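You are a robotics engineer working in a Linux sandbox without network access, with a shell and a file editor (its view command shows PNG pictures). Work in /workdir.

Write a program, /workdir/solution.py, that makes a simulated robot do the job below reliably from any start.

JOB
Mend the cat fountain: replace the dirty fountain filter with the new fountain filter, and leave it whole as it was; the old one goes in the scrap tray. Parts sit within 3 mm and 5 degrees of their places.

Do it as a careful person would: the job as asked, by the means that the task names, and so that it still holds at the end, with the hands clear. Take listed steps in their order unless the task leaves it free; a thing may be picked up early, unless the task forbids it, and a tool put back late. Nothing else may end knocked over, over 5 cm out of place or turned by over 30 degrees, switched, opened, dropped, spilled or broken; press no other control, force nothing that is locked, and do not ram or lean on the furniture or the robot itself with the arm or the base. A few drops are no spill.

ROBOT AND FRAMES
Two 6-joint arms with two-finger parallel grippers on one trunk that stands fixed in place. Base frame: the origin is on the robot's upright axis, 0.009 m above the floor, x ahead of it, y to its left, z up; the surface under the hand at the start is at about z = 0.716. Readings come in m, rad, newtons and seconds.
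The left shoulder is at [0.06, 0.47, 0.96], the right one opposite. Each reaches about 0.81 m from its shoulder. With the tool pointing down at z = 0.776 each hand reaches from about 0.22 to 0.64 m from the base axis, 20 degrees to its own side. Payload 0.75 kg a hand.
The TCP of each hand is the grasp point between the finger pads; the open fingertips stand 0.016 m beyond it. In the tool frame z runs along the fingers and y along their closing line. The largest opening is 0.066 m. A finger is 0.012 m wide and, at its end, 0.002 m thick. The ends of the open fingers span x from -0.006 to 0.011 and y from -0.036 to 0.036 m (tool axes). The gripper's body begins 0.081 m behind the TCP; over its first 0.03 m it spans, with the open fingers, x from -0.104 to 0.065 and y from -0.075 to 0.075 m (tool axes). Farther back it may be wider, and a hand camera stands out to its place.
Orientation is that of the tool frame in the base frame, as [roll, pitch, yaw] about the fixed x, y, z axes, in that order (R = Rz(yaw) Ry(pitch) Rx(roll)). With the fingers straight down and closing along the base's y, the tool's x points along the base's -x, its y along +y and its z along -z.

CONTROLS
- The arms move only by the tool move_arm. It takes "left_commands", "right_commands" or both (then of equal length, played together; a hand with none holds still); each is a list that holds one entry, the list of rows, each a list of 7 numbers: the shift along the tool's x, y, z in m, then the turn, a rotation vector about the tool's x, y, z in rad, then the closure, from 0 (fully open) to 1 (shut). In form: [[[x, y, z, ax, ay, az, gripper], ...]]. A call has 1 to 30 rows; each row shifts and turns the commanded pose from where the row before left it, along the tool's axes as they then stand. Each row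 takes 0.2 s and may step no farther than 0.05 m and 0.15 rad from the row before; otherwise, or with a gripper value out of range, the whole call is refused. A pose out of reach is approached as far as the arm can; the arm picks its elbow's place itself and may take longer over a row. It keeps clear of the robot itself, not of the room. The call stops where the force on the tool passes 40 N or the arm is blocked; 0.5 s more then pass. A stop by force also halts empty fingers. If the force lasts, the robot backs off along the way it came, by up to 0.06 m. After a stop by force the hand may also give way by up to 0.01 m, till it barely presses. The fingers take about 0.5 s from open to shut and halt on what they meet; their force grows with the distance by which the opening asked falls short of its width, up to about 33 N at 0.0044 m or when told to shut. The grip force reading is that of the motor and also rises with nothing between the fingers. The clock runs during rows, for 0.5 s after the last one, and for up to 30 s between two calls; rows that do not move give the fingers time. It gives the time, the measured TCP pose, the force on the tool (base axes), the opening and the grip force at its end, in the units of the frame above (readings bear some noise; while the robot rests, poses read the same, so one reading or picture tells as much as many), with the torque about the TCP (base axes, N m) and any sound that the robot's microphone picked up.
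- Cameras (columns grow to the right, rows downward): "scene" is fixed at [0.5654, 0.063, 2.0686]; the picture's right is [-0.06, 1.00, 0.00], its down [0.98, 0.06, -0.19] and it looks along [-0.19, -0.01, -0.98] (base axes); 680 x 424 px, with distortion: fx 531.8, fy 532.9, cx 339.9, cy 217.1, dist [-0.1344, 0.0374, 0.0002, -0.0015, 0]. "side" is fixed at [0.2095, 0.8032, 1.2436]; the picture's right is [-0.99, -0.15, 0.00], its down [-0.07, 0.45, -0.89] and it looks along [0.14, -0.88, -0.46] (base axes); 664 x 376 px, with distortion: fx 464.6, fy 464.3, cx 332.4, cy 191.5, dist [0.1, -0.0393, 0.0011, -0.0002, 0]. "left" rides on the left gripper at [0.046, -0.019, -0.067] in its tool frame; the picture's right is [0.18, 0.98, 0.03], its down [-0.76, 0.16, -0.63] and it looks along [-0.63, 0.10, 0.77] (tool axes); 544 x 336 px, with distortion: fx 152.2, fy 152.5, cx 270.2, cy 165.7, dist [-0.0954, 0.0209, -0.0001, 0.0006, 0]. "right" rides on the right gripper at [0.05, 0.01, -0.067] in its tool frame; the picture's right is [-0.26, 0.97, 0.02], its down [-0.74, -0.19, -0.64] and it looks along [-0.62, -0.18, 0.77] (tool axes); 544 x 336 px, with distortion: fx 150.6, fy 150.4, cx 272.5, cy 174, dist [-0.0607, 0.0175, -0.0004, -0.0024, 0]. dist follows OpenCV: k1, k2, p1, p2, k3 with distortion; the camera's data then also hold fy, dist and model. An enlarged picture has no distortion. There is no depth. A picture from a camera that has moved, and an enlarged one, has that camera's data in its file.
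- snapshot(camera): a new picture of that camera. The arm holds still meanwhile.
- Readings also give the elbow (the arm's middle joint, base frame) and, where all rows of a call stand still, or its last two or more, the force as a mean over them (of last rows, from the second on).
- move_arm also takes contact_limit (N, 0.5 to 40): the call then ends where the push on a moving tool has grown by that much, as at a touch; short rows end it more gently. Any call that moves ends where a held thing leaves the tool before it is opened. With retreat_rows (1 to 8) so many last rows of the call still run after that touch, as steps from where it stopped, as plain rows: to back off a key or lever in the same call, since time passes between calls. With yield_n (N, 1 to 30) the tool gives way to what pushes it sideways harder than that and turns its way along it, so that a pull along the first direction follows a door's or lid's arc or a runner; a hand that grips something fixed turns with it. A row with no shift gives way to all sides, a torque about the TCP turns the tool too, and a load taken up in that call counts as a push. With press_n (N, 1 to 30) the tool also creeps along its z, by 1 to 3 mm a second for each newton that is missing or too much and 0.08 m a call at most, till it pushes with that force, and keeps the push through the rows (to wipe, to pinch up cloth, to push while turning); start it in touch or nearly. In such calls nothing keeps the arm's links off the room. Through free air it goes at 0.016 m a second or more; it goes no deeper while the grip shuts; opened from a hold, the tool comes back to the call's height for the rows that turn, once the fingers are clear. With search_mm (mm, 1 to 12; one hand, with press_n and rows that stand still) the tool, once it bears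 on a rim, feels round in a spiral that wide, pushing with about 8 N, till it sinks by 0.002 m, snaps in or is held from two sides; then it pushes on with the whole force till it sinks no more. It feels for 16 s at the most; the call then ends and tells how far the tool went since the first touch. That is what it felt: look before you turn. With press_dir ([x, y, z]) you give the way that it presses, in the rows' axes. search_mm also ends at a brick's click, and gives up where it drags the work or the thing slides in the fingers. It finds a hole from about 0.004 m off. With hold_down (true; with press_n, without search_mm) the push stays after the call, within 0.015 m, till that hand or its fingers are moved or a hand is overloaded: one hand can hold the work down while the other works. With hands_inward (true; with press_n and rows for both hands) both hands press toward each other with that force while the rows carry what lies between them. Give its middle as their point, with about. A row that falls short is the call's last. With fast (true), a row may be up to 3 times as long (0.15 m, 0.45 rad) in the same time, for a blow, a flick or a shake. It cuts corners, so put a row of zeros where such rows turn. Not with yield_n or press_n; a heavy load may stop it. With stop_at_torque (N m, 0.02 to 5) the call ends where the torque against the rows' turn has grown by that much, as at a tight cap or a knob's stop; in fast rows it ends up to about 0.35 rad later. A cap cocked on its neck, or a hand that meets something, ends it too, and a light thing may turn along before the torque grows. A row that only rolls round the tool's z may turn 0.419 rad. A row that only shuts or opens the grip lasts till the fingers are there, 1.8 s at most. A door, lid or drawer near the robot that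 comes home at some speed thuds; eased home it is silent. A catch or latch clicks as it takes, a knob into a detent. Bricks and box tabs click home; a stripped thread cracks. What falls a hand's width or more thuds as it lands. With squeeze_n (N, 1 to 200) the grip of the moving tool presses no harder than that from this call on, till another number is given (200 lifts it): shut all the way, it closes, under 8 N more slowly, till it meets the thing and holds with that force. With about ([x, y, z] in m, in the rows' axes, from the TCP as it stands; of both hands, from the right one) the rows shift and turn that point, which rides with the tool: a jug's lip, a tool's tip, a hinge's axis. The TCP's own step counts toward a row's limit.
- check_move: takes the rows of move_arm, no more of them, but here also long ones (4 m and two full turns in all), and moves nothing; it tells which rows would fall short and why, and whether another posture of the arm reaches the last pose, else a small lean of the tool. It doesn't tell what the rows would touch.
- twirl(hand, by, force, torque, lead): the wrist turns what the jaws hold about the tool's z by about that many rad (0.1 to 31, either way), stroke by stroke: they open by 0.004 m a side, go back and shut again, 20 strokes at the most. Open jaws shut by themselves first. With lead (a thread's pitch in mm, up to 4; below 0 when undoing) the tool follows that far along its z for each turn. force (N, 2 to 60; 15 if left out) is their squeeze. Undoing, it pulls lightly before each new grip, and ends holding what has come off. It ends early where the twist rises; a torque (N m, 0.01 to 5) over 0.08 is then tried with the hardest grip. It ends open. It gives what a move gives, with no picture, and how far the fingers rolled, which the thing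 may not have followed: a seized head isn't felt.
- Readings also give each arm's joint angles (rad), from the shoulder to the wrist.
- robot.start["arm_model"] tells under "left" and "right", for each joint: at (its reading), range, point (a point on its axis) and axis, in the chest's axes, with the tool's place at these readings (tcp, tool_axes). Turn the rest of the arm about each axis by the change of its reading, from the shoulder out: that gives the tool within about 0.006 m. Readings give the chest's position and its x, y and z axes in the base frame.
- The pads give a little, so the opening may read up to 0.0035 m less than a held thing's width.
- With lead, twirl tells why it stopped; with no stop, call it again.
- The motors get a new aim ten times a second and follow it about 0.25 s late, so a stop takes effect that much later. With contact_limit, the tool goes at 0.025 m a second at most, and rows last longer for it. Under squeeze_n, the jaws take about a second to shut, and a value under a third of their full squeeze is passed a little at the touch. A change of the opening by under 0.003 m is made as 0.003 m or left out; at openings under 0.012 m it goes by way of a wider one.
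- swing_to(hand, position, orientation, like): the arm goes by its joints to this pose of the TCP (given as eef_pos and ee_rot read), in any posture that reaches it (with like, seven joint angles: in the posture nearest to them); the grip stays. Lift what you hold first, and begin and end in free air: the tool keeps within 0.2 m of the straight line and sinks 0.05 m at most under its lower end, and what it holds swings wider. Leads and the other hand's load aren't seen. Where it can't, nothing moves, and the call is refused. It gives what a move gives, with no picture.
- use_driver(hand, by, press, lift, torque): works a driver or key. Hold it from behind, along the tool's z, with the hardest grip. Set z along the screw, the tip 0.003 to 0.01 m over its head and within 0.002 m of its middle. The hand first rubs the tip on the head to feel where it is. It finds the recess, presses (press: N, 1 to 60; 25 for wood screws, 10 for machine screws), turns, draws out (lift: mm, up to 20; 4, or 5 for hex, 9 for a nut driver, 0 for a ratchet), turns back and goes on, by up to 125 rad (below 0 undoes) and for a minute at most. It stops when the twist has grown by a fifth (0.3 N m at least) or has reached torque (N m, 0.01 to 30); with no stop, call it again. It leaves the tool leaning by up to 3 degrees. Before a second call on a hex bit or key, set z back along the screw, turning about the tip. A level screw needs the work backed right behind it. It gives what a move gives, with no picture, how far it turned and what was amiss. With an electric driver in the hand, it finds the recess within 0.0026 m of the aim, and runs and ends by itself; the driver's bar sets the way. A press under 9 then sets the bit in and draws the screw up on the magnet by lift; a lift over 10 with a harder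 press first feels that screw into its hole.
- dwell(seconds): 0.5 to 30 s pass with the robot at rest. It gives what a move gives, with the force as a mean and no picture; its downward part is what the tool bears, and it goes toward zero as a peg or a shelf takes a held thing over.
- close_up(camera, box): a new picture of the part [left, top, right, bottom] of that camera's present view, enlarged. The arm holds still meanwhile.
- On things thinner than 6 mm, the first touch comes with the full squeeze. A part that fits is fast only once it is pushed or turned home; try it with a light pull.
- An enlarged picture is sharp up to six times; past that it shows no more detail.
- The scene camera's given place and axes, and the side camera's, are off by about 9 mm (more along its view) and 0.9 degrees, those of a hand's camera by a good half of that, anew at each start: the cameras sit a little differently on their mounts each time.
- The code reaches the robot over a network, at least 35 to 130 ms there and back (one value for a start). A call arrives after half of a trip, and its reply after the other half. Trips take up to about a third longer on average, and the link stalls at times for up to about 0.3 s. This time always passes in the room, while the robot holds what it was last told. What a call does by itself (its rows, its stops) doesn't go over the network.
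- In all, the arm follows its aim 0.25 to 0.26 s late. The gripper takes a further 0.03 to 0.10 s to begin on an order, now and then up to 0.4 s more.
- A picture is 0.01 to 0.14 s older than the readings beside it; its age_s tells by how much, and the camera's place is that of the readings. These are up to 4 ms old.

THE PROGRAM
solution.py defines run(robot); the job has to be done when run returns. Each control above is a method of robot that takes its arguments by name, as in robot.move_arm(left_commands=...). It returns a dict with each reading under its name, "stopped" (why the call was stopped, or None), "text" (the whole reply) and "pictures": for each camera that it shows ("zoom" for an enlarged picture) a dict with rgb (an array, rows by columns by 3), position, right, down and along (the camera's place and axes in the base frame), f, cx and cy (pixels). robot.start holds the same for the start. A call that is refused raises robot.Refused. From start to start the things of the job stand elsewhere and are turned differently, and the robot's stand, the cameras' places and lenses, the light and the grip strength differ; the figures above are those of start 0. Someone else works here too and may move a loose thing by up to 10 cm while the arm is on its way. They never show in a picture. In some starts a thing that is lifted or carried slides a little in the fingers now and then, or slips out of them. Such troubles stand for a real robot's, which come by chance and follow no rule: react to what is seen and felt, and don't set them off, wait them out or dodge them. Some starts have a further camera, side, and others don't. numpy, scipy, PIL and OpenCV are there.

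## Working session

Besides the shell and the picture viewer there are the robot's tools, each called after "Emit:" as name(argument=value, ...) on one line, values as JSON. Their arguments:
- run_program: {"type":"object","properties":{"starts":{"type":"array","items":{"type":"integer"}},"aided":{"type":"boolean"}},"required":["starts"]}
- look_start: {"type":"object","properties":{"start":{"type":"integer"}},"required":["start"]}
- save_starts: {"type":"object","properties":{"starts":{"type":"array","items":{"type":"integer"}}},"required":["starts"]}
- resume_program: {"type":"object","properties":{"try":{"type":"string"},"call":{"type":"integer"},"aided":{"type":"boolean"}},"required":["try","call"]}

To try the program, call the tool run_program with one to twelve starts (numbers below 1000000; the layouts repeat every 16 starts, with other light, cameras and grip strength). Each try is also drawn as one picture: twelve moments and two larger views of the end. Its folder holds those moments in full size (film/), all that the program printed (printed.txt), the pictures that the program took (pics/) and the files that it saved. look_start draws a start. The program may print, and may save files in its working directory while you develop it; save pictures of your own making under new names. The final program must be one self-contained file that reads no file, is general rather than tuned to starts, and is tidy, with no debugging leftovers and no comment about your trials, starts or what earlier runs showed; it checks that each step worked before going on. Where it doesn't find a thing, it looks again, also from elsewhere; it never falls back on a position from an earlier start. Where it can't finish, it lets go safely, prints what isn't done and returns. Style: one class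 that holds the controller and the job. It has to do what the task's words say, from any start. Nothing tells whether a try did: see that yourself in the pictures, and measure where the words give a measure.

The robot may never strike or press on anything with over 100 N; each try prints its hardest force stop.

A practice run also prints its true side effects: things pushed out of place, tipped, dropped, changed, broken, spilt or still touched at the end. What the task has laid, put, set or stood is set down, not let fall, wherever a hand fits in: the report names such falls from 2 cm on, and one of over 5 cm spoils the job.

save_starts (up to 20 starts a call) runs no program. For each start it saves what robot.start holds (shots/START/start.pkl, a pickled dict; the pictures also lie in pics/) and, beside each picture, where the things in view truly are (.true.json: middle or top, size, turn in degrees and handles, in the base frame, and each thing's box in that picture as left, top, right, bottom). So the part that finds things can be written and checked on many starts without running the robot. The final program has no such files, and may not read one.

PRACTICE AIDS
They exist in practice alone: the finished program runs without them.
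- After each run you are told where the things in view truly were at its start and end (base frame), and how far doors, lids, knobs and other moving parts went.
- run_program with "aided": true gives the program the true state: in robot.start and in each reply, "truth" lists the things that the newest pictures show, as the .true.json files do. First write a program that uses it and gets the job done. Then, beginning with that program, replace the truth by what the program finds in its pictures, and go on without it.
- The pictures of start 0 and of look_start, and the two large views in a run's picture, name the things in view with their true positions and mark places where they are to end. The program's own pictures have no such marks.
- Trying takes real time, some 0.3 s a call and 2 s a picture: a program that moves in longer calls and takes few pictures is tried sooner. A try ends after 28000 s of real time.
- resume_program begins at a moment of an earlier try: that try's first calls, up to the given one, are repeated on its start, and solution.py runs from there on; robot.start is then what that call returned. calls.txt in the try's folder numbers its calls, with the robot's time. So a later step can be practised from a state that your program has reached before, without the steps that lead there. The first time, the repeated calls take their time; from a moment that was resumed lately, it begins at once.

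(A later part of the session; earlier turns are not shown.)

```bash
cd /workdir && cat src/30_vision.py
```

```text
    # ------------------------------------------------------------------ cameras

    @staticmethod
    def project(view, points):
        """Pixels of points; those that the lens cannot see get pixels far outside."""
        local = (np.asarray(points) - view.place) @ view.axes.T
        depth = np.maximum(local[..., 2], 1e-4)
        x, y = local[..., 0] / depth, local[..., 1] / depth
        r2 = np.minimum(x * x + y * y, 50.0)
        k1, k2, p1, p2, _ = view.dist
        scale = 1 + r2 * (k1 + k2 * r2)
        u = view.cx + view.f * (x * scale + 2 * p1 * x * y + p2 * (r2 + 2 * x * x))
        v = view.cy + view.fy * (y * scale + 2 * p2 * x * y + p1 * (r2 + 2 * y * y))
        sound = (r2 < 8) & (1 + r2 * (3 * k1 + 5 * k2 * r2) > 0.1)
        return np.where(sound[..., None], np.stack([u, v], -1), -1e4)

    @staticmethod
    def in_frame(view, pixels, margin=2):
        size = np.array(view.rgb.shape[1::-1])
        return np.all((pixels >= margin) & (pixels <= size - 1 - margin), axis=-1)

    @staticmethod
    def sample(image, pixels):
        """Colours at an array of pixels."""
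        grid = pixels.reshape(len(pixels), -1, 2).astype(np.float32)
        values = [cv2.remap(image, grid[first:first + 30000], None, cv2.INTER_LINEAR, borderMode=cv2.BORDER_REPLICATE)
                  for first in range(0, len(grid), 30000)]
        return np.vstack(values).reshape(pixels.shape[:-1] + image.shape[2:])

    def make_view(self, camera, picture):
        """A picture with the best known pose of its camera, and what stands in its way."""
        view = Record(camera=camera, rgb=picture["rgb"].astype(np.float32),
                      f=picture["f"], fy=picture.get("fy", picture["f"]),
                      cx=picture["cx"], cy=picture["cy"], dist=picture.get("dist", np.zeros(5)),
                      place=np.array(picture["position"], float), fingers=[], screens=[],
                      axes=np.array([picture[key] for key in ("right", "down", "along")], float))
        if camera in HANDS:
            arm = self.arms[camera]
            position, rotation = self.tool_pose(arm)
            view.place, view.axes = position + rotation @ arm.eye, arm.eye_axes @ rotation.T
            for side in (1, -1):
                ends = self.finger_edges(arm, side) - arm.eye
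                view.fingers.append(side * unit(np.cross(ends[:, 0], ends[:, 1])) @ rotation.T)
        else:
            view.place += self.scene_shift
        return view

    def look(self, camera, points=None):
        """A new view: the whole picture, or an enlargement that holds the given points."""
        if points is not None:
            whole = self.make_view(camera, self.robot.start["pictures"][camera])
            pixels = self.project(whole, points)
            pixels = pixels[self.in_frame(whole, pixels, -60)]
            if len(pixels):
                size = np.array(whole.rgb.shape[1::-1])
                half = np.clip(np.ptp(pixels, axis=0) * 0.53 + 4, size / 12, size / 2)
                middle = np.clip((pixels.min(0) + pixels.max(0)) / 2, half, size - half)
                box = [int(value) for value in (*(middle - half), *(middle + half))]
                return self.make_view(camera, self.robot.close_up(camera=camera, box=box)["pictures"]["zoom"])
        return self.make_view(camera, self.robot.snapshot(camera=camera)["pictures"][camera])

    def finger_edges(self, arm, side):
        closed_by = (FULL_OPENING - self.opening(arm)) / 2
        return (FINGER_EDGES - [0, closed_by, 0]) * [1, side, 1]

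    @staticmethod
    def hidden(place, points, screens):
        """Which points lie behind one of the screens (shape and pose), seen from a place."""
        hidden = np.zeros(points.shape[:-1], bool)
        for form, (origin, rotation) in screens:
            local, eye = (points - origin) @ rotation, (place - origin) @ rotation
            for inner, outer, height in form.discs:
                share = (height - local[..., 2]) / (eye[2] - local[..., 2])
                radius = apart(local + share[..., None] * (eye - local), (0, 0))
                behind = (local[..., 2] < height - 0.003) & (share > 0) & (share < 1)
                hidden |= behind & (radius > inner - 0.0004) & (radius < outer + 0.0015)
        return hidden

    def in_sight(self, view, points, screens=()):
        """Which points are in the picture and hidden by neither fingers nor parts."""
        seen = self.in_frame(view, self.project(view, points))
        for planes in view.fingers:
            seen &= np.any(unit(points - view.place) @ planes.T > 0.015, axis=-1)
        return seen & ~self.hidden(view.place, points, [*view.screens, *screens])

    def fingertip_view(self, arm):
        """A view of a hand's own fingertips, in the tool frame."""
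        view = self.look(arm.name, placed(1.3 * FINGERTIPS.reshape(-1, 3), self.tool_pose(arm)))
        view.place, view.axes, view.fingers = arm.eye, arm.eye_axes, []
        return view

    def calibrate_eye(self, arm):
        """Correct the place of a hand's camera by where it sees the fingertips, before four backgrounds."""
        views = [self.fingertip_view(arm)]
        self.park(arm)
        position, rotation = self.tool_pose(arm)
        for angle in (0.6, -0.6, 0):
            self.move(arm, position, turn(angle * UP) @ rotation)
            views.append(self.fingertip_view(arm))
        tips = shape([[*(a + (b - a) * share), *unit(np.cross(a - arm.eye, b - arm.eye)), ANY]
                      for a, b in FINGERTIPS for share in np.linspace(0.08, 0.92, 24)], [])
        shifts = 1e-3 * np.mgrid[-16:16:0.8, -16:16:0.8, -20:21:2].reshape(3, -1).T @ arm.eye_axes
        points, contrast = tips.points[::3] + shifts[:, None], 0
        for view in views:
            light = np.log(cv2.GaussianBlur(view.rgb.max(2), (0, 0), 1.5) + 10)
            outside, inside = (self.sample(light, self.project(view, points + step * tips.normals[::3]))
                               for step in (0.0008, -0.0008))
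            contrast += np.minimum(np.abs(outside - inside), 0.25).mean(1)
        guess = shifts[contrast.argmax()], np.eye(3)
        fits = [self.fit(view, tips, guess, [0.002] * 3 + [0.006] * 3, 0.0015) for view in views]
        middle = np.median([fit.pose[0] for fit in fits], axis=0)
        fit = min(fits, key=lambda fit: np.linalg.norm(fit.pose[0] - middle))
        if fit.support < 0.6:
            raise RuntimeError(f"the {arm.name} camera does not see its fingertips")
        shift, twist = fit.pose
        self.say('EYE', arm.name, shift * 1e3, [round(float(fit.support), 2) for fit in fits])  # DEV
        arm.eye, arm.eye_axes = twist.T @ (arm.eye - shift), arm.eye_axes @ twist

    # ------------------------------------------------------------------ finding outlines

    def edge_profiles(self, view, form, pose, reach):
        """Edge strength across every visible outline point, within reach of it.

        Returns the strengths, their offsets in pixels, and how many pixels each
        point moves across its edge for a shift and a turn of the part."""
        origin, rotation = pose
        points = origin + form.points @ rotation.T
        seen = self.in_sight(view, points, [(form, pose)])
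        if seen.sum() < 12:
            return None
        points, normals, looks = points[seen], form.normals[seen] @ rotation.T, form.looks[seen]
        pixels = self.project(view, points)
        level = np.abs(form.normals[seen, 2:]) < 1e-9
        tangents = np.cross(np.where(level, rotation[:, 2], unit(view.place - points)), normals)
        along = unit(self.project(view, points + 1e-5 * tangents) - pixels)
        across = along[:, ::-1] * [1, -1]
        across *= np.sign(np.sum(across * (self.project(view, points + 1e-5 * normals) - pixels), 1))[:, None]
        moves = [*np.eye(3), *(np.cross(axis, points - points.mean(0)) for axis in np.eye(3))]
        slopes = np.column_stack([np.sum((self.project(view, points + 1e-5 * move) - pixels) * across, 1) / 1e-5
                                  for move in moves])
        scale = np.median(np.linalg.norm(slopes[:, :3], axis=1))
        span = max(3.0, reach * scale)
        step = max(0.25, span / 30)
        offsets = np.arange(-np.ceil(span / step), np.ceil(span / step) + 1) * step
        blur = max(0.7, 0.8 * step)
        grid = (pixels[:, None, None] + offsets[:, None, None] * across[:, None, None]
                + np.array([-1.5, 0, 1.5])[:, None] * along[:, None, None])
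        colours = self.sample(cv2.GaussianBlur(view.rgb, (0, 0), blur), grid).mean(2)
        change = ndimage.gaussian_filter1d(colours, 0.5 * blur / step, axis=1, order=1, mode="nearest") * blur / step
        strength = np.sqrt(np.mean(change ** 2, axis=2))
        tinted, ridge = looks > RIDGE, looks == RIDGE
        strength[tinted] = np.maximum(-np.sum(change * TINTS[looks, None], axis=2), 0)[tinted]
        strength[ridge] = 1.5 * ndimage.gaussian_filter1d(strength[ridge], max(1.3, 0.0006 * scale, 1.6 * blur) / step,
                                                          axis=1, mode="nearest")
        return Record(strength=strength, offsets=offsets, step=step, slopes=slopes, scale=scale,
                      pivot=points.mean(0), seen=seen, pixels=pixels, across=across)

    @staticmethod
    def best_change(profiles, spread):
        """Cross-entropy search for the change of pose that lays most points on edges."""
        random = np.random.default_rng(0)
        worth = profiles.strength / (profiles.strength + 3.0)
        mean, covariance = np.zeros(6), np.diag(spread ** 2)
        for blur in (3.0, 2.5, 2.0, 1.5, 1.2, 1.0, 0.8, 0.6):
            table = ndimage.gaussian_filter1d(worth, blur, axis=1, mode="nearest")
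            table[:, [0, -1]] = np.median(table, axis=1)[:, None]
            tries = random.multivariate_normal(mean, covariance, 900, method="cholesky")
            cells = np.rint((tries @ profiles.slopes.T - profiles.offsets[0]) / profiles.step).astype(int)
            scores = table[np.arange(len(table)), np.clip(cells, 0, table.shape[1] - 1)].mean(1)
            best = tries[np.argsort(0.002 * np.sum((tries / spread) ** 2, 1) - scores)[:40]]
            mean, covariance = best.mean(0), 1.5 * np.cov(best.T) + np.diag((0.02 * spread) ** 2)
        return best[:5].mean(0)

    def fit(self, view, form, pose, spread, reach):
        """Refine a pose, known to within spread (shifts and turns), on a picture's edges."""
        spread = np.array(spread, float)
        result = Record(form=form, pose=pose, support=0.0, share=0.0)
        total = np.zeros(6)
        for stage, stage_reach in enumerate((reach, max(0.4 * reach, 0.001), 0.0012, 0.0008)):
            profiles = self.edge_profiles(view, form, pose, stage_reach)
            if profiles is None:
                return Record(form=form, pose=pose, support=0.0, share=0.0)
            if stage < 2:
                change = self.best_change(profiles, spread * ([1] * 6, [0.3] * 3 + [0.6] * 3)[stage])
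            else:
                strength, slopes = profiles.strength, profiles.slopes
                peak = np.argmax(strength * (1 - 0.4 * (profiles.offsets / profiles.offsets[0]) ** 2), 1)
                height = strength[np.arange(len(peak)), peak]
                clear = (peak > 0) & (peak < strength.shape[1] - 1) & (height > 1.0 + 1.3 * strength.min(1))
                tolerance = max(0.6, 0.0003 * profiles.scale)
                change = np.zeros(6)
                for _ in range(8):
                    misses = profiles.offsets[peak] - slopes @ change
                    weights = clear * height / (height + 4.0) / (1 + (misses / tolerance) ** 2) ** 2 / tolerance ** 2
                    information = slopes.T @ (slopes * weights[:, None]) + np.diag(spread ** -2.0)
                    change += np.linalg.solve(information, slopes.T @ (weights * misses) - (total + change) / spread ** 2)
                result.support = np.mean(clear & (np.abs(misses) < 1.3 * tolerance))
                result.share = profiles.seen.mean()
                result.dbg = (profiles, peak, clear, misses, tolerance)  # DEV
            total += change
            twist = turn(change[3:])
            pose = result.pose = (profiles.pivot + change[:3] + twist @ (pose[0] - profiles.pivot), twist @ pose[1])
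        return result

    def search(self, view, form, centre, radius, attitudes, rises=(0.0,), count=2):
        """The likeliest poses of a shape within radius of centre, by matching edge directions."""
        cell = 0.002
        margin, size = int(np.linalg.norm(form.points, axis=1).max() / cell) + 1, 2 * int(radius / cell) + 1
        steps = (np.arange(size + 2 * margin) - size // 2 - margin) * cell
        plane = np.stack([*np.meshgrid(steps, steps), np.zeros((len(steps),) * 2)], -1) + centre
        ray = centre - view.place
        image = cv2.GaussianBlur(view.rgb, (0, 0), max(0.3, 0.35 * cell * view.f / np.linalg.norm(ray)))

        @lru_cache(None)
        def directions(level):
            """The picture's edges laid on a level plane, as complex numbers of twice their angle."""
            points = plane + level * 2 * cell * UP
            dy, dx = np.gradient(self.sample(image, self.project(view, points)), axis=(0, 1))
            xx, yy, xy = (cv2.GaussianBlur(term.mean(2), (0, 0), 0.7) for term in (dx * dx, dy * dy, dx * dy))
            return (yy - xx - 2j * xy) * self.in_sight(view, points) / (xx + yy + 12)

        yaws = np.arange(0, form.period - 0.01, np.pi / 20) if form.period else [0.0]
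        poses = [(rise * UP, attitude @ turn(yaw * UP)) for rise in rises for attitude in attitudes for yaw in yaws]
        best, which = np.zeros((size, size)), np.zeros((size, size), int)
        for index, pose in enumerate(poses):
            points, tangents = placed(form.points, pose), np.cross(UP, form.normals) @ pose[1].T
            shown = ~self.hidden(-ray, points, [(form, pose)])
            weights = np.exp(-2j * bearing(tangents - ray * tangents[:, 2:] / ray[2])) / shown.sum()
            spots = np.rint(points / cell / [1, 1, 2]).astype(int) + [margin, margin, 0]
            score = sum(directions(level)[y:y + size, x:x + size] * complex(weight)
                        for (x, y, level), weight in zip(spots[shown], weights[shown])).real
            which[score > best], best = index, np.maximum(best, score)
        places, found = plane[margin:-margin, margin:-margin], []
        best[apart(places, centre) > radius] = 0
        while len(found) < count and best.max() > 0.05:
            peak = np.unravel_index(best.argmax(), best.shape)
            found.append((places[peak] + poses[which[peak]][0], poses[which[peak]][1]))
            best[apart(places, places[peak]) < 0.008] = 0
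        return found

    def match(self, view, form, pose, radius, rise, tilt):
        """The best fit of a shape whose pose is known to within a radius, a rise and a tilt."""
        guesses = self.search(view, form, pose[0], radius, [pose[1]], (-rise, 0, rise)) if radius else []
        spread = [0.003, 0.003, rise / 2, tilt, tilt, 0.1]
        first = max((self.fit(view, form, guess, spread, 0.008) for guess in guesses or [pose]), key=lambda fit: fit.support)
        return max(first, self.fit(view, form, first.pose, spread, 0.005), key=lambda fit: fit.support)

    def dark_disc(self, view, centre, white):
        """Place and likelihood of the pipe's tip near centre: an even disc, dark grey beside the points white."""
        image = cv2.GaussianBlur(view.rgb, (0, 0), 1)
        plane = centre + 0.0002 * np.moveaxis(np.mgrid[-70:71, -70:71, 0:1][..., 0], 0, -1)
        colours = np.where(self.in_sight(view, plane)[..., None], self.sample(image, self.project(view, plane)), np.nan)
        windows = np.lib.stride_tricks.sliding_window_view(colours, (41, 41), (0, 1))[..., ::2, ::2]
        radii = 0.0002 * np.hypot(*np.mgrid[-20:21:2, -20:21:2])
        faces, rims = windows[..., radii < 0.003], windows[..., np.abs(radii - 0.0038) < 0.0003]
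        shown = np.isfinite(faces).mean((2, 3)) > 0.25
        if not shown.any():
            return centre, 0.0
        faces, rims, places = faces[shown], rims[shown], plane[20:-20, 20:-20][shown]
        colour = np.nanmedian(faces[..., ::3], axis=2)
        face, rim = (np.nan_to_num(np.clip(np.linalg.norm(zone - colour[..., None], axis=1) / 4.3 - 1.5, -1, 1)).mean(1)
                     for zone in (faces, rims))
        red, green, blue = np.log((colour + 5) / (np.median(self.sample(image, self.project(view, white)), axis=0) + 5)).T
        scores = 0.5 * rim - face - 3 * np.maximum(green + 0.3, 0) - 8 * np.maximum(np.abs(red - blue - 0.05) - 0.07, 0)
        weights = np.exp((scores - scores.max()) / 0.03) * (apart(places, places[scores.argmax()]) < 0.001)
        return weights @ places / weights.sum(), scores.max()
```

```bash
cd /workdir && cat src/40_plan.py; cat dev.py; cat e9.py; cat e17.py; cat lg.sh ov.sh b.sh
```

```text
    # ------------------------------------------------------------------ the things and the room

    def make_things(self):
        """The things of the job.  A part is gripped at the height grip, by the point pad of the tool."""
        def part(name, form, radius, height, seat, grip, pad, on_pipe=True):
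            return Record(name=name, form=form, radius=radius, height=height, seat=seat, grip=grip,
                          pad=np.array(pad), on_pipe=on_pipe, pose=None, taken_by=None, failed=[])

        self.spout = part("flower spout", SPOUT, 0.0275, 0.032, 0.096, 0.025, (0.003, 0, 0.003))
        self.cover = part("cover", COVER, 0.088, 0.026, 0.069, 0.019, (0.0045, 0, 0.010))
        self.dirty = part("dirty filter", FILTER, 0.043, 0.027, 0.040, 0.021, (0.0045, 0, 0.010))
        self.fresh = part("new filter", FILTER, 0.043, 0.027, 0.040, 0.021, (0.0045, 0, 0.010), on_pipe=False)
        self.parts = [self.spout, self.cover, self.dirty, self.fresh]
        self.basin = Record(name="fountain", form=EMPTY, radius=0.088, height=0.079, on_pipe=False, pose=None)
        self.tray = Record(name="scrap tray", form=TRAY, radius=0.085, height=0.030, on_pipe=False, pose=None)
        self.things = [self.cover, self.basin, self.tray, self.spout, self.dirty, self.fresh]
        self.table = 0.725
        self.bare = np.zeros(CELLS.shape[:2], bool)     # cells known to be table with no clutter on it
        self.clutter = np.zeros(CELLS.shape[:2])        # height of what else stands there

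    def form_of(self, thing):
        if thing is not self.basin:
            return thing.form
        if self.cover.on_pipe:
            return WHOLE if self.spout.on_pipe else COVERED
        return FILLED if self.dirty.on_pipe or self.fresh.on_pipe else EMPTY

    def pose_of(self, thing):
        return self.seat_of(thing) if thing.on_pipe else thing.pose

    def seat_of(self, part):
        return self.basin.pose[0] + part.seat * UP, self.basin.pose[1]

    def standing(self, but=None):
        """The things that no hand holds."""
        gone = [but] + [arm.load for arm in self.arms.values()]
        return [thing for thing in self.things if all(thing is not other for other in gone)]

    def map_table(self, views):
        """Tell bare table from clutter: it is smooth, of one colour and joins the fountain."""
        cells = CELLS + self.table * UP
        screens = [(Record(discs=[(0, thing.radius, z) for z in np.linspace(0.004, thing.height, 6)]), self.pose_of(thing))
                   for thing in self.standing()]
        bare, known = np.zeros_like(self.bare), np.zeros_like(self.bare)
        seed = apart(cells, self.basin.pose[0]) < self.basin.radius + 0.07
        for view in views:
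            covered = self.in_sight(view, cells) & (cells[..., 0] > PLATFORM_FRONT)
            if view.camera in HANDS:
                covered &= apart(cells, view.place) < 0.45
            seen = covered & self.in_sight(view, cells, screens)
            if seen.sum() < 100:
                continue
            blur = max(0.8, 0.5 * CELL * view.f / (view.place[2] - self.table))
            colours = np.log(self.sample(cv2.GaussianBlur(view.rgb, (0, 0), blur), self.project(view, cells)) + 20)
            detail = np.abs(colours - cv2.GaussianBlur(colours, (0, 0), 1.5)).max(2)
            smooth = seen & (detail < 0.014 + 3 * np.percentile(detail[seen], 20))
            labels, count = ndimage.label(ndimage.binary_erosion(smooth, iterations=3))
            patches = sorted((labels == label for label in np.unique(labels[seed | bare]) if label), key=np.sum)
            for patch in patches:
                tint = np.median(colours[patch], axis=0) - np.median(colours[patches[-1]], axis=0)
                if np.ptp(tint) < 0.05 and abs(tint.mean()) < 0.5:
                    bare |= ndimage.binary_dilation(patch, iterations=1 if view.camera in HANDS else 4) & ~known
            known |= ndimage.binary_erosion(covered, iterations=2)
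        for thing in self.standing():
            if thing is not self.tray:
                bare |= apart(cells, self.pose_of(thing)[0]) < thing.radius + 0.01
        top = np.zeros(bare.shape, np.uint8)
        outline = cv2.convexHull(cv2.findNonZero(bare.astype(np.uint8)))
        cv2.fillConvexPoly(top, cv2.convexHull(np.vstack([outline, outline + np.int32([0, 0.2 / CELL])])), 1)
        other = (top > 0) & known & ~bare
        for thing in self.standing():
            other &= apart(cells, self.pose_of(thing)[0]) > thing.radius + 0.03
        self.bare, self.clutter = bare, other * np.minimum(0.02 + 2.5 * CELL * ndimage.distance_transform_edt(other), 0.2)

    def relief(self, but=None):
        """Height of everything that a hand could run into."""
        heights = np.where(CELLS[..., 0] < PLATFORM_FRONT, PLATFORM_TOP, self.table + self.clutter)
        for thing in self.standing(but):
            origin = self.pose_of(thing)[0]
            distance = apart(CELLS, origin)
            for inner, outer, height in thing.form.discs:
                heights = np.maximum(heights, ((distance >= inner) & (distance < outer)) * (origin[2] + height))
        return heights

    @staticmethod
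    def clearance(relief, points, margin):
        """Least height of each set of points over the relief, widened by margin."""
        size = 2 * int(margin / CELL) + 1
        widened = cv2.dilate(relief, cv2.getStructuringElement(cv2.MORPH_ELLIPSE, (size, size)))
        index = np.clip(np.rint((points - CELLS[0, 0])[..., :2] / CELL).astype(int), 0, np.array(relief.shape) - 1)
        return (points[..., 2] - widened[index[..., 0], index[..., 1]]).min(-1)

    # ------------------------------------------------------------------ planning

    def rate(self, arm, positions, rotations, relief):
        """Cost of working at poses and of coming down to them."""
        above = positions + np.maximum(self.table + CRUISE - positions[:, 2:], 0.03) * UP
        cost = sum(self.strain(arm, self.inverse(arm, places, rotations)) for places in (positions, above))
        points = placed(HAND[HAND[:, 2] < 0], (positions, rotations))
        body = HAND[HAND[:, 2] < 0, 2] < -0.05
        for chosen, margin, weight in ((points, 0.005, 1000), (points[:, body], 0.015, 400), (points[:, body], 0.035, 30)):
            cost += weight * np.clip(0.7 * margin - self.clearance(relief, chosen, margin), 0, 0.03)
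        return cost

    def stances(self, arm, part, pose, relief):
        """Every way for a hand to hold a part at a pose, by lean and by side of approach."""
        origin, axis = pose[0], pose[1][:, 2]
        leans, azimuths = (grid.ravel() for grid in np.meshgrid(LEANS, bearing(origin - arm.shoulder) + SIDES, indexing="ij"))
        rotations = turn_onto(UP, axis) @ attitude(azimuths, leans)
        positions = origin + part.grip * axis - rotations @ part.pad
        cost = self.rate(arm, positions, rotations, relief) + 4 * apart(origin, arm.shoulder)
        cost += 80 * (leans - 0.85) ** 2 if part.form is UPTURNED else 8 * (leans - 0.42) ** 2
        tips = placed(FINGER_EDGES[1] * [[1, 1, 1], [1, -1, 1]], (positions, rotations))
        cost += 2000 * np.maximum(0.002 - self.clearance(relief, tips, 0), 0)
        squint = np.arccos(unit(rotations @ (arm.eye - part.pad)) @ axis)  # the camera has to see down the bore
        cost += 30 * np.maximum(squint - 0.17, 0) ** 2
        if arm.load and pose is part.pose:
            likeness = np.sum(rotations * self.tool_pose(arm)[1], axis=(1, 2))
            cost = np.where(likeness == likeness.max(), 0, np.inf)
        return Record(cost=cost.reshape(len(LEANS), -1), azimuths=azimuths[:len(SIDES)])

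    def parking_spots(self, part, arm):
        """Some roomy places on the table, each with its cost."""
        room = CELL * ndimage.distance_transform_edt(self.bare)
        for thing in self.standing(part):
            room = np.minimum(room, apart(CELLS, self.pose_of(thing)[0]) - thing.radius - 0.01)
        slack = room - part.radius
        cost = 100 * np.maximum(0.05 - slack, 0) + 4 * apart(CELLS, self.basin.pose[0])
        nearest = min(self.arms.values(), key=lambda either: apart(either.shoulder, self.basin.pose[0]))
        for user in [arm] if part.on_pipe else [arm, nearest]:
            cost += 40 * np.maximum(np.abs(apart(CELLS, user.shoulder) - 0.42) - 0.12, 0)
        cost[slack < 0.005] = np.inf
        spots = []
        while len(spots) < 6 and cost.min() < 20:
            spot = CELLS.reshape(-1, 3)[cost.argmin()]
            spots.append(((spot + self.table * UP, np.eye(3)), cost.min()))
            cost[apart(CELLS, spot) < 0.05] = np.inf
        return spots

    def plan(self, part, target):
        """The hand and the grip with which a part best gets to a target (None: onto the table)."""
        source, relief = self.pose_of(part), self.relief(part)
        change = np.abs(SIDES - SIDES[:, None])
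        best = Record(cost=60.0, arm=None)
        for arm in [arm for arm in self.arms.values() if arm.load] or self.arms.values():
            here = self.stances(arm, part, source, relief)
            if part is self.spout and part.on_pipe:
                facing = bearing(self.other(arm).shoulder - source[0])
                here.cost += 10 * np.maximum(np.abs(wrap(here.azimuths - facing)) - 0.6, 0) ** 2
            for goal, cost in [(self.goal_of(part, target), 0)] if target else self.parking_spots(part, arm):
                there = self.stances(arm, part, goal, relief)
                twist = np.zeros_like(change)
                if target is self.basin and part.taken_by:  # put back just as it was taken
                    twist = wrap(there.azimuths - here.azimuths[:, None] + yaw_of(source[1]) - yaw_of(goal[1]))
                    there.cost += 2 * np.abs(wrap(there.azimuths - part.taken_by.azimuth)) + 2 * (arm is not part.taken_by.arm)
                costs = here.cost[:, :, None] + there.cost[:, None] + np.where(change < 2, 0.3 * change, np.inf)
                costs += cost + 3 * np.abs(twist)
                for failed in part.failed:
                    costs += 1.5 * (arm is failed.arm) * (np.abs(wrap(there.azimuths - failed.end_azimuth)) < 0.25)
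                    costs += 1.5 * (arm is failed.arm) * (np.abs(wrap(here.azimuths - failed.azimuth)) < 0.25)[:, None]
                i, j, k = np.unravel_index(costs.argmin(), costs.shape)
                if costs[i, j, k] < best.cost:
                    best = Record(cost=costs[i, j, k], arm=arm, lean=LEANS[i], azimuth=here.azimuths[j], goal=goal,
                                  end_azimuth=there.azimuths[k] - np.clip(twist[j, k], -0.1, 0.1))
        if not best.arm:
            raise RuntimeError(f"no hand has a clear way with the {part.name}")
        return best

    def goal_of(self, part, target):
        if target is self.basin:
            return self.seat_of(part)
        return np.r_[target.pose[0][:2], self.table + 0.004], target.pose[1]

    def plan_hold(self, arm, other_hand):
        """Where the fingers press on the cover, from its middle, and how, clear of the other hand."""
        centre = self.basin.pose[0] + self.basin.height * UP
        leans, azimuths = (grid.ravel() for grid in np.meshgrid(np.radians([35, 40, 45, 50, 55, 60]), bearing(centre - arm.shoulder) + SIDES))
        rotations = attitude(azimuths, leans)
        offsets = -0.045 * heading(azimuths) - rotations @ [0, 0, 0.016]
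        hands = placed(HAND[HAND[:, 2] < -0.05], (centre + offsets, rotations))
        gaps = np.linalg.norm(hands[:, :, None] - other_hand, axis=-1).min((1, 2))
        cost = self.rate(arm, centre + offsets + 0.004 * UP, rotations, self.relief(self.cover))
        cost += 300 * np.maximum(0.06 - gaps, 0) + 3 * leans
        if cost.min() == np.inf:
            raise RuntimeError(f"the {arm.name} hand cannot hold the fountain down")
        self.dbg = (cost.min(), gaps[cost.argmin()], np.degrees([leans[cost.argmin()], azimuths[cost.argmin()]]))  # DEV
        return offsets[cost.argmin()], rotations[cost.argmin()]

# ---------------------------------------------------------------- development only
import pickle
np.set_printoptions(precision=1,suppress=True,linewidth=200)
class Dev(FountainMender):
    def __init__(s,robot):
        s.views=[]; s.raw=[]; s.T={}; s.lines=[]; s.tag=''
        FountainMender.__init__(s,robot); s.truth(robot.start)
        class Proxy:
            def __getattr__(p,k):
                f=getattr(robot,k)
                if k not in ('close_up','snapshot'): return f
                def g(**a):
                    o=f(**a); s.truth(o); return o
                return g
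        s.robot=Proxy()
    def truth(s,o):
        if o.get('truth'): s.T.update({k['name']:k for k in o['truth']})
    def say(s,*a): s.lines.append('%.1f '%s.readings['time']+' '.join(str(x) for x in a))
    def make_view(s,camera,picture):
        v=FountainMender.make_view(s,camera,picture)
        if picture is not s.robot.start['pictures'].get(camera):
            for o in s.views[-40:-30]: o.rgb=o.rgb.astype(np.uint8)
            v.n=len(s.views); v.tag=s.tag; v.fits=[]; s.views.append(v); v.time=s.readings['time']
            if camera in HANDS: v.tool=s.tool_pose(s.arms[camera])
        return v
    def fit(s,view,form,pose,spread,reach):
        r=FountainMender.fit(s,view,form,pose,spread,reach)
        name=[k for k,v in globals().items() if v is form]
        if hasattr(view,'fits'): view.fits.append(Record(name=name[0] if name else '?',form=form,pose=pose,spread=spread,reach=reach,r=r))
        return r
    def move(s,arm,position,rotation=None,*a,**k):
        p0,R0=s.tool_pose(arm)
        r=FountainMender.move(s,arm,position,rotation,*a,**k); p,R=s.tool_pose(arm)
        s.say('  mv',arm.name[0],'by',(position-p0)*1e3,'err',(p-position)*1e3,'%.1f'%np.degrees(np.linalg.norm(turn_vector(R@(R0 if rotation is None else rotation).T))),'F',s.force(arm),'w %.1f'%(s.opening(arm)*1e3),k.get('push',''),s.readings['stopped'] or '',s.heard())
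        return r
    def set_jaws(s,arm,o,*a,**k):
        p0=s.tool_pose(arm)[0]; r=FountainMender.set_jaws(s,arm,o,*a,**k)
        s.say('  jaws',arm.name[0],'w %.1f'%(s.opening(arm)*1e3),s.readings[arm.name+'_grasp_force'],'moved',(s.tool_pose(arm)[0]-p0)*1e3,'F',s.force(arm),s.readings['stopped'] or '',s.heard()); return r
    def heard(s): return ' '.join(l for l in s.readings['text'].split('\n') if not l.startswith(('right','chest','left','time')))
    def send(s,arm,poses):
        r=FountainMender.send(s,arm,poses); s.raw.append((arm.name,s.inverse(arm,*arm.aim),s.joints(arm),{k:v for k,v in s.readings.items() if k not in('pictures','truth','arm_model')})); return r
    def travel(s,arm,p,R):
        FountainMender.travel(s,arm,p,R); s.say('  travel',arm.name[0],'err',(s.read_pose(arm)[0]-p)*1e3,'q',s.joints(arm),s.heard())
    def fix_aim(s,arm):
        p=s.read_pose(arm)[0]; t=s.readings['time']; FountainMender.fix_aim(s,arm); s.say('  fix',arm.name[0],(s.read_pose(arm)[0]-p)*1e3,'%.1fs'%(s.readings['time']-t),s.heard())
    def observe(s,arm,thing,*a,**k):
        t=s.basin if thing.on_pipe else thing; p=t.pose[0]
        try: return FountainMender.observe(s,arm,thing,*a,**k)
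        finally: v=s.views[-1]; s.say('see',v.n,*['%s %.2f/%.2f'%(f.name,f.r.support,f.r.share) for f in v.fits],'d',(t.pose[0]-p)*1e3,'skew',np.degrees(turn_vector(arm.skew))[:2])
    def observe_tip(s,arm):
        p=s.basin.pose[0]; r=FountainMender.observe_tip(s,arm); v=s.views[-1]
        s.say('tip',v.n,'%.2f'%v.tip[1],'d',(s.basin.pose[0]-p)[:2]*1e3,'off',s.off_seat(arm)*1e3); return r
    def track_load(s,arm,view,*a):
        h=arm.hold; r=FountainMender.track_load(s,arm,view,*a); g=arm.hold[0]+arm.hold[1][:,2]*arm.load.grip
        n=len(view.fits); view.fits=sorted(view.fits,key=lambda f:f.r.support)[-1:]; s.say('load',view.n,'%.2f/%.2f'%(view.fits[-1].r.support,view.fits[-1].r.share),'WIDE'*(n>1),'grip-pad',(g-arm.load.pad)*1e3,'turn',np.degrees(np.cross(h[1][:,2],arm.hold[1][:,2]))); return r
    def plan(s,part,target,*a):
        p=FountainMender.plan(s,part,target,*a); s.tag=part.name
        s.say('PLAN',part.name,p.arm.name,'cost %.1f'%p.cost,np.degrees([p.lean,wrap(p.azimuth),wrap(p.end_azimuth)]),p.goal[0]*1e3); return p
    def find(s,thing):
        n=len(s.views); s.tag='find '+thing.name; r=FountainMender.find(s,thing)
        s.say('FIND',thing.name,'views',n,len(s.views)-1,'%.2f'%max([f.r.support for f in s.views[-1].fits]+[0]),thing.pose[0]*1e3,'tilt %.0f'%np.degrees(tilt_of(thing.pose[1])),thing.on_pipe,'UPTURNED'*(thing.form is UPTURNED),'LOST'*(not r)); return r
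    def spy(s,P,r=0.06):
        cam='side' if 'side' in s.robot.start['pictures'] else 'scene'
        w=FountainMender.make_view(s,cam,s.robot.start['pictures'][cam]); u=s.project(w,P); h=r*w.f/np.linalg.norm(P-w.place); H,W=w.rgb.shape[:2]
        u=np.clip(u,[h,h],[W-h,H-h])
        o=s.robot.close_up(camera=cam,box=[int(u[0]-h),int(u[1]-h),int(u[0]+h),int(u[1]+h)]); s.truth(o); v=s.make_view(cam,o['pictures']['zoom']); v.tag='spy '+s.tag; return v
    def tr(s,n):
        t=[v for k,v in s.T.items() if n in k][0]; return np.r_[t['centre'][:2],t['foot_top_z'][0]],t
    def save(s):
        open('log.txt','w').write('\n'.join(s.lines)+'\n')
        for v in s.views: v.rgb=v.rgb.astype(np.uint8)
        pickle.dump(s.views,open('views.pkl','wb')); pickle.dump((s.raw,s.arms),open('raw.pkl','wb'))
def run(robot):
    s=Dev(robot)
    try: main(s)
    except RuntimeError as e: s.say('TROUBLE',e); print(e)
    finally: s.save()
def main(s):
    s.mend(); s.spy(s.basin.pose[0]+.08*UP,.1)
def main(s):
    """scene camera finds nothing"""
    lo=s.lookouts; which=[s.basin,s.tray,s.fresh]; k=int(s.robot.start['left_eef_pos'][0]*1e4)%2
    if k: which=which[1:]
    print('blind for',[t.name for t in which])
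    def l(thing):
        for o in lo(thing):
            if o[0].camera!='scene' or not any(thing is t for t in which): yield o
    s.lookouts=l
    s.mend()
#!/bin/sh
# lg.sh run from to
sed 's/  */ /g; s/\[ /[/g' runs/$1/log.txt | awk -v a=${2:-0} -v b=${3:-99999} '$1>=a && $1<=b' | cut -c1-${4:-170}
#!/bin/sh
for r in "$@"; do echo "== $r"; ./lg.sh $r | grep -E "PLAN|DROP|TRUE|MISHAP|HEIGHT|PROUD|WIDE|heard|FIND.*(True|UPT|LOST|tilt [1-9])" | sed 's/ mv .*heard/ heard/; s/PLAN //' | cut -c1-${W:-75} | tr '\n' ';'; echo; done
#!/bin/sh
cat src/*.py dev.py $1 > solution.py && python -c "import solution" && echo built
```

```bash
cd /workdir && ls runs/031_start116 | head -30; ./lg.sh 031_start116 455 640 200 | head -120
```

```text
calls.txt
film
film.png
log.txt
pics
printed.txt
raw.pkl
solution.py
views.pkl
455.3 mv r by [-2.9 -3.9 -2. ] err [-1. -0.3 -1.2] 0.1 F [10.8 7.1 -9.2] w 65.8 
455.3 see 126 SPOUT 1.00/1.00 SPOUT 1.00/1.00 d [-0. 0.2 -0.1] skew [-2.2 -0.6]
457.1 jaws r w 52.6 32.7 moved [-0.5 -0.2 0.1] F [10.4 7.7 -1.7] 
459.9 mv r by [0. 0. 119.6] err [0.7 -0.4 0.6] 0.4 F [0.7 0. -9.4] w 52.6 
459.9 load 127 0.51/0.83 WIDE grip-pad [0.6 0.5 -0.8] turn [0.3 -0.4 0.1]
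462.9 mv r by [121.1 147.5 -1.2] err [-0.5 -2. 1.8] 0.2 F [-14.4 -14.5 -0.2] w 52.6 
462.9 load 128 0.96/0.83 grip-pad [0.5 0.4 -0.9] turn [-0.2 0.4 -0.1]
462.9 load 129 0.99/0.83 grip-pad [0.5 0.3 -0.9] turn [-0.1 0.2 -0. ]
462.9 see 129 SPOUT 0.99/0.83 COVERED 0.89/0.55 COVERED 0.90/0.54 COVERED 0.89/0.54 d [0.6 -0.4 0.8] skew [-2.8 -1.9]
464.4 mv r by [5.2 -1.6 2.1] err [2.1 -1.7 0.6] 0.2 F [-14.9 -14.1 -1.7] w 52.6 
465.7 load 130 0.99/0.83 grip-pad [0.5 0.3 -0.9] turn [0.1 -0. 0. ]
465.7 see 130 SPOUT 0.99/0.83 COVERED 0.90/0.55 COVERED 0.89/0.55 d [1. 0.5 -0. ] skew [-2.7 -2. ]
466.9 mv r by [6. -1.9 5.1] err [0.4 0.7 2. ] 0.3 F [-1.1 -0.8 -8. ] w 52.6 
468.3 load 131 1.00/0.83 grip-pad [0.5 0.3 -0.9] turn [-0.1 0.1 -0.1]
468.3 see 131 SPOUT 1.00/0.83 COVERED 0.86/0.58 COVERED 0.85/0.58 d [-0.2 -0.3 -0.1] skew [-2.8 -1.9]
469.4 mv r by [3.4 -5. 8.2] err [-2.4 2. -2.4] 0.2 F [16.2 15.2 -4.4] w 52.6 
470.8 load 132 0.98/0.83 grip-pad [0.5 0.3 -0.8] turn [0.2 -0.1 0.1]
470.8 see 132 SPOUT 0.98/0.83 COVERED 0.89/0.58 COVERED 0.89/0.58 d [0.6 -0. -0. ] skew [-2.6 -2.1]
475.1 IN [-0.6 0.5 7. ] [0. 0. 0.]
475.1 HEIGHT [-0.6 0.5 7. ]
476.3 mv r by [0. 0. 10.] err [-1. -0.6 -1.3] 0.5 F [0.3 0.2 -8.9] w 52.6 [0. 0. 0.] 
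477.3 mv r by [5.6 -3.1 7.2] err [0.6 -2. -1.2] 0.4 F [-0.1 1. -8.9] w 52.6 
478.7 load 133 0.98/0.83 grip-pad [0.5 0.3 -0.8] turn [-0.2 0.1 -0.1]
478.7 see 133 SPOUT 0.98/0.83 COVERED 0.87/0.58 COVERED 0.87/0.58 d [-0.2 0.1 0.1] skew [-2.6 -2.1]
482.8 IN [-0.2 0.4 5.6] [-0.4 0.3 0. ]
485.7 HEIGHT [0. 1.2 0.4]
487.1 mv r by [0. 0. 0.] err [-0.7 -0.8 -0.1] 0.2 F [11.2 13.6 9.2] w 52.6 [-0. -0. -4.] 
488.5 mv r by [0.7 0.8 0.1] err [-1.2 -1.7 -0.2] 0.4 F [1.8 3.8 11.1] w 52.6 [-0. -0. -8.] 
489.8 mv r by [1.2 1.7 0.2] err [-1.4 -2. -0.3] 0.7 F [0.1 2.8 18.1] w 52.6 [-0. -0. -12.] 
491.6 MISHAP stopped in row 4 (right hand): the force on the tool passed its limit at 40 N (the readings are from after the stop); the commanded pose is now the measured one
492.6 jaws l w 66.1 0.1 moved [0. 0. 0.] F [0. -0.2 1.7] stops so far: 1, the hardest at 40 N
494.4 fix l [-0.3 0.4 -0.2] 0.8s stops so far: 1, the hardest at 40 N
494.4 travel l err [-0.6 1.6 -1.4] q [-0.2 -0.5 2. -0. 1.7 -1.4] stops so far: 1, the hardest at 40 N
495.8 jaws r w 65.5 0.1 moved [0. -0.5 -0.3] F [-8.5 -7.9 -1.5] stops so far: 1, the hardest at 40 N
496.9 mv r by [0. 0. 39.3] err [1.4 0.9 -4.5] 0.4 F [0.7 0. -8.5] w 65.5 stops so far: 1, the hardest at 40 N
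506.1 fix r [-0.7 -0.7 0.2] 0.8s stops so far: 1, the hardest at 40 N
506.1 travel r err [-4.1 -1.3 1.9] q [-0.2 -0.5 2. 0. 1.7 -1.4] stops so far: 1, the hardest at 40 N
510.1 fix l [1.1 -0.8 -0.7] 0.9s stops so far: 1, the hardest at 40 N
510.1 travel l err [1.9 -3. 1. ] q [0.6 -0.1 1.9 -0. 1.3 0. ] stops so far: 1, the hardest at 40 N
513.9 fix l [0.8 -3. 1. ] 0.8s stops so far: 1, the hardest at 40 N
513.9 travel l err [0.2 1.5 -1.5] q [0.9 0.3 1.4 0. 1.4 -0. ] stops so far: 1, the hardest at 40 N
513.9 FIND fountain views 134 141 0.64 [420.9 -4.4 726.8] tilt 0 False 
519.5 fix l [-0.8 0.6 -0.3] 0.8s stops so far: 1, the hardest at 40 N
519.5 travel l err [-2.6 -0.4 0.7] q [-0.2 -0.5 2. 0. 1.7 -1.4] stops so far: 1, the hardest at 40 N
523.5 fix l [0.6 -0.6 -0.8] 0.8s stops so far: 1, the hardest at 40 N
523.5 travel l err [1.5 -0.6 -0.9] q [0.6 -0.1 2. -0. 1.3 -0. ] stops so far: 1, the hardest at 40 N
527.3 fix l [0.2 -0.5 -0.9] 0.8s stops so far: 1, the hardest at 40 N
527.3 travel l err [0.5 -0.8 -1.6] q [0.9 0.3 1.4 0. 1.4 0. ] stops so far: 1, the hardest at 40 N
527.3 FIND scrap tray views 142 150 0.67 [492.6 -166.8 726.8] tilt 0 False 
533.0 fix l [-1.5 0.7 -0.5] 0.8s stops so far: 1, the hardest at 40 N
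533.0 travel l err [0. 1.3 0. ] q [-0.2 -0.5 2. -0. 1.7 -1.4] stops so far: 1, the hardest at 40 N
533.0 FIND flower spout views 151 152 1.00 [395.5 -33.2 867.4] tilt 0 False 
533.0 FIND dirty filter views 153 154 0.99 [494. -207.1 726.8] tilt 0 False 
533.0 PLAN flower spout right cost 5.1 [24. 92.5 109.6] [315. -170. 726.8]
537.2 jaws r w 65.5 0.1 moved [0. 0. 0.] F [10.1 -1. 4.8] stops so far: 1, the hardest at 40 N
546.4 fix r [-0.1 0.5 -0.4] 0.8s stops so far: 1, the hardest at 40 N
546.4 travel r err [2.1 1.4 0.7] q [0.8 0.5 1.4 0.4 1. 2.2] stops so far: 1, the hardest at 40 N
546.4 see 158 SPOUT 1.00/0.92 SPOUT 0.19/0.90 SPOUT 0.98/0.92 d [28. 21.4 -30.9] skew [-3.2 -0.8]
548.0 mv r by [25.9 20. -9.5] err [-0.9 -3.1 1.3] 0.3 F [-14.4 -12.8 -0.9] w 65.5 stops so far: 1, the hardest at 40 N
548.0 see 159 SPOUT 0.98/1.00 SPOUT 0.17/0.97 SPOUT 0.98/1.00 d [2.5 -0.1 1.6] skew [-2.4 -1.6]
549.5 mv r by [3.4 3. -29.7] err [0.6 0.6 0.4] 0.6 F [-12.8 -12.3 2.6] w 65.5 stops so far: 1, the hardest at 40 N
549.5 see 160 SPOUT 0.98/1.00 SPOUT 0.98/1.00 d [0.5 -0.2 -0.9] skew [-2.5 -1.8]
550.8 jaws r w 52.9 33.0 moved [-0.1 0.5 -0.1] F [-8.9 -10.5 4.9] stops so far: 1, the hardest at 40 N
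552.0 mv r by [0. 0. 22.6] err [-2.9 -4.9 -19.8] 2.5 F [-3.6 -4.1 -20.1] w 52.9 stops so far: 1, the hardest at 40 N
552.0 load 161 0.97/0.84 grip-pad [-1.6 0.4 0.9] turn [-0. 1. 0.]
553.5 mv r by [2.9 4.9 21. ] err [-0.7 -2.9 -18.4] 1.9 F [-0.4 -0.8 -21.3] w 52.9 stops so far: 1, the hardest at 40 N
553.5 load 162 0.97/0.84 grip-pad [-1.6 0.4 0.9] turn [-0.1 0.1 -0. ]
554.8 mv r by [0.7 2.9 18. ] err [-2.9 -5.8 -22.1] 2.4 F [13.3 12.5 -16.9] w 52.9 stops so far: 1, the hardest at 40 N
554.8 load 163 0.95/0.84 grip-pad [-1.6 0.4 1. ] turn [-0.2 0.7 -0.1]
556.0 mv r by [2.9 5.8 22.3] err [-1.7 -3.3 -16.5] 2.0 F [0.4 -0.4 -22.6] w 52.9 stops so far: 1, the hardest at 40 N
556.0 load 164 0.97/0.84 grip-pad [-1.6 0.4 0.9] turn [0.1 0.1 0. ]
556.0 MISHAP the right hand does not get to its place
557.1 jaws l w 66.1 0.0 moved [0. 0. 0.] F [11.7 1. 6.8] stops so far: 1, the hardest at 40 N
557.1 PLAN flower spout right cost 4.4 [24. 91.3 139.6] [315. -170. 726.8]
558.4 mv r by [0. 0. 16.] err [-2.4 -5.8 -18.1] 1.9 F [-2.5 -3.8 -22.1] w 52.9 stops so far: 1, the hardest at 40 N
558.4 load 165 0.97/0.84 grip-pad [-1.6 0.4 0.9] turn [-0.1 0.2 -0.1]
559.7 mv r by [2.4 5.8 18.7] err [-2.3 -3.7 -12.6] 1.9 F [-5.8 -4.1 -20.1] w 52.9 stops so far: 1, the hardest at 40 N
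559.7 load 166 0.97/0.84 grip-pad [-1.6 0.4 0.9] turn [0.1 -0.1 0.1]
561.0 mv r by [2.3 3.7 12.8] err [-0.8 -2.3 -11.1] 1.4 F [8. 8.4 -14.9] w 52.9 stops so far: 1, the hardest at 40 N
561.0 load 167 0.97/0.84 grip-pad [-1.6 0.4 0.9] turn [-0.1 0.2 -0. ]
562.0 mv r by [0.8 2.3 10.7] err [-2.9 -3.9 -17.6] 1.7 F [20.5 18.9 -16.3] w 52.9 stops so far: 1, the hardest at 40 N
562.0 load 168 0.95/0.84 grip-pad [-1.6 0.4 0.9] turn [-0. 0.1 -0. ]
562.0 MISHAP the right hand does not get to its place
563.1 jaws l w 66.1 0.2 moved [0. 0. 0.] F [11.4 2. 6.7] stops so far: 1, the hardest at 40 N
563.1 PLAN flower spout right cost 4.4 [24. 91.3 139.6] [315. -170. 726.8]
564.3 mv r by [0. 0. 17.8] err [-2. -3.8 -14.2] 1.9 F [-5.6 -5.5 -19.9] w 52.9 stops so far: 1, the hardest at 40 N
564.3 load 169 0.97/0.84 grip-pad [-1.6 0.4 0.9] turn [-0.1 0. -0. ]
565.6 mv r by [2. 3.8 15. ] err [-0.7 -3.3 -14.7] 1.6 F [-1.4 -3.4 -21. ] w 52.9 stops so far: 1, the hardest at 40 N
565.6 load 170 0.95/0.84 grip-pad [-1.6 0.4 0.9] turn [-0. -0. -0.]
566.9 mv r by [0.7 3.3 14.5] err [-1.8 -2. -13.7] 1.4 F [-2.6 -1.2 -20.9] w 52.9 stops so far: 1, the hardest at 40 N
566.9 load 171 0.95/0.84 grip-pad [-1.6 0.4 1. ] turn [0. -0.1 0. ]
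568.2 mv r by [1.8 2. 13.7] err [-1.4 -1.7 -11.7] 1.4 F [-0.7 0.3 -22.6] w 52.9 stops so far: 1, the hardest at 40 N
568.2 load 172 0.97/0.84 grip-pad [-1.6 0.4 1. ] turn [-0. -0. -0.]
568.2 MISHAP the right hand does not get to its place
569.3 jaws l w 66.1 0.1 moved [0. 0. 0.] F [11. 1.8 5.8] stops so far: 1, the hardest at 40 N
569.3 PLAN flower spout right cost 4.4 [24. 91.3 139.6] [315. -170. 726.8]
570.3 mv r by [0. 0. 11.7] err [-2.7 -4.2 -11.4] 1.7 F [-6.1 -5.9 -18.6] w 52.9 stops so far: 1, the hardest at 40 N
570.3 load 173 0.95/0.84 grip-pad [-1.6 0.4 1. ] turn [0. -0.1 0. ]
571.6 mv r by [2.7 4.2 12.2] err [-0.7 -3.2 -10.9] 1.3 F [-3.5 -4.1 -18.9] w 52.9 stops so far: 1, the hardest at 40 N
571.6 load 174 0.93/0.84 grip-pad [-1.6 0.4 1. ] turn [-0.2 0.1 -0.1]
572.6 mv r by [0.7 3.2 10.6] err [0. -1.7 -8.2] 0.9 F [-2.9 -3. -19.6] w 52.9 stops so far: 1, the hardest at 40 N
572.6 load 175 0.95/0.84 grip-pad [-1.6 0.4 1. ] turn [0. 0.1 0. ]
574.0 mv r by [0. 1.7 8. ] err [-1.9 -2.9 -10.5] 1.4 F [15.5 15.5 -15.5] w 52.9 stops so far: 1, the hardest at 40 N
574.0 load 176 0.95/0.84 grip-pad [-1.6 0.4 1. ] turn [0.2 0. 0.1]
574.0 MISHAP the right hand does not get to its place
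575.1 jaws l w 66.1 0.1 moved [0. 0. 0.] F [9.6 1.9 6. ] stops so far: 1, the hardest at 40 N
575.1 PLAN flower spout right cost 4.4 [24. 91.3 139.6] [315. -170. 726.8]
576.2 mv r by [0. 0. 10.7] err [0. -3.3 -9. ] 1.3 F [-8. -6.8 -18.1] w 52.9 stops so far: 1, the hardest at 40 N
576.2 load 177 0.95/0.84 grip-pad [-1.6 0.4 1. ] turn [-0.1 0.1 -0. ]
577.3 mv r by [0. 3.3 9.4] err [0.5 -2.6 -9. ] 1.0 F [2.1 0.7 -16.8] w 52.9 stops so far: 1, the hardest at 40 N
577.3 load 178 0.95/0.84 grip-pad [-1.6 0.4 1.1] turn [0. -0.1 0. ]
578.3 mv r by [-0.5 2.6 9.1] err [-0.4 -2.2 -8.6] 0.9 F [-4.5 -2.9 -20.5] w 52.9 stops so far: 1, the hardest at 40 N
578.3 load 179 0.98/0.84 grip-pad [-1.6 0.4 1.1] turn [0. 0.2 0. ]
579.4 mv r by [0.4 2.2 8.5] err [-0.4 -0.7 -7.4] 0.7 F [-2.5 -3.1 -21.8] w 52.9 stops so far: 1, the hardest at 40 N
579.4 load 180 0.95/0.84 grip-pad [-1.6 0.4 1.1] turn [-0. -0. -0.]
580.5 mv r by [0.4 0.7 7.3] err [0.1 -2.2 -7.7] 1.0 F [11. 10.5 -18. ] w 52.9 stops so far: 1, the hardest at 40 N
580.5 load 181 0.97/0.84 grip-pad [-1.6 0.4 1.1] turn [-0. 0.1 -0. ]
581.7 mv r by [-0.1 2.2 7.8] err [-0.3 -1.7 -8.6] 0.8 F [9.1 8.8 -18.2] w 52.9 stops so far: 1, the hardest at 40 N
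581.7 load 182 0.96/0.84 grip-pad [-1.6 0.4 1.1] turn [-0. 0. -0.]
583.2 MISHAP stopped in row 5 (right hand): the force on the tool passed its limit at 40 N (the readings are from after the stop); the commanded pose is now the measured one
```

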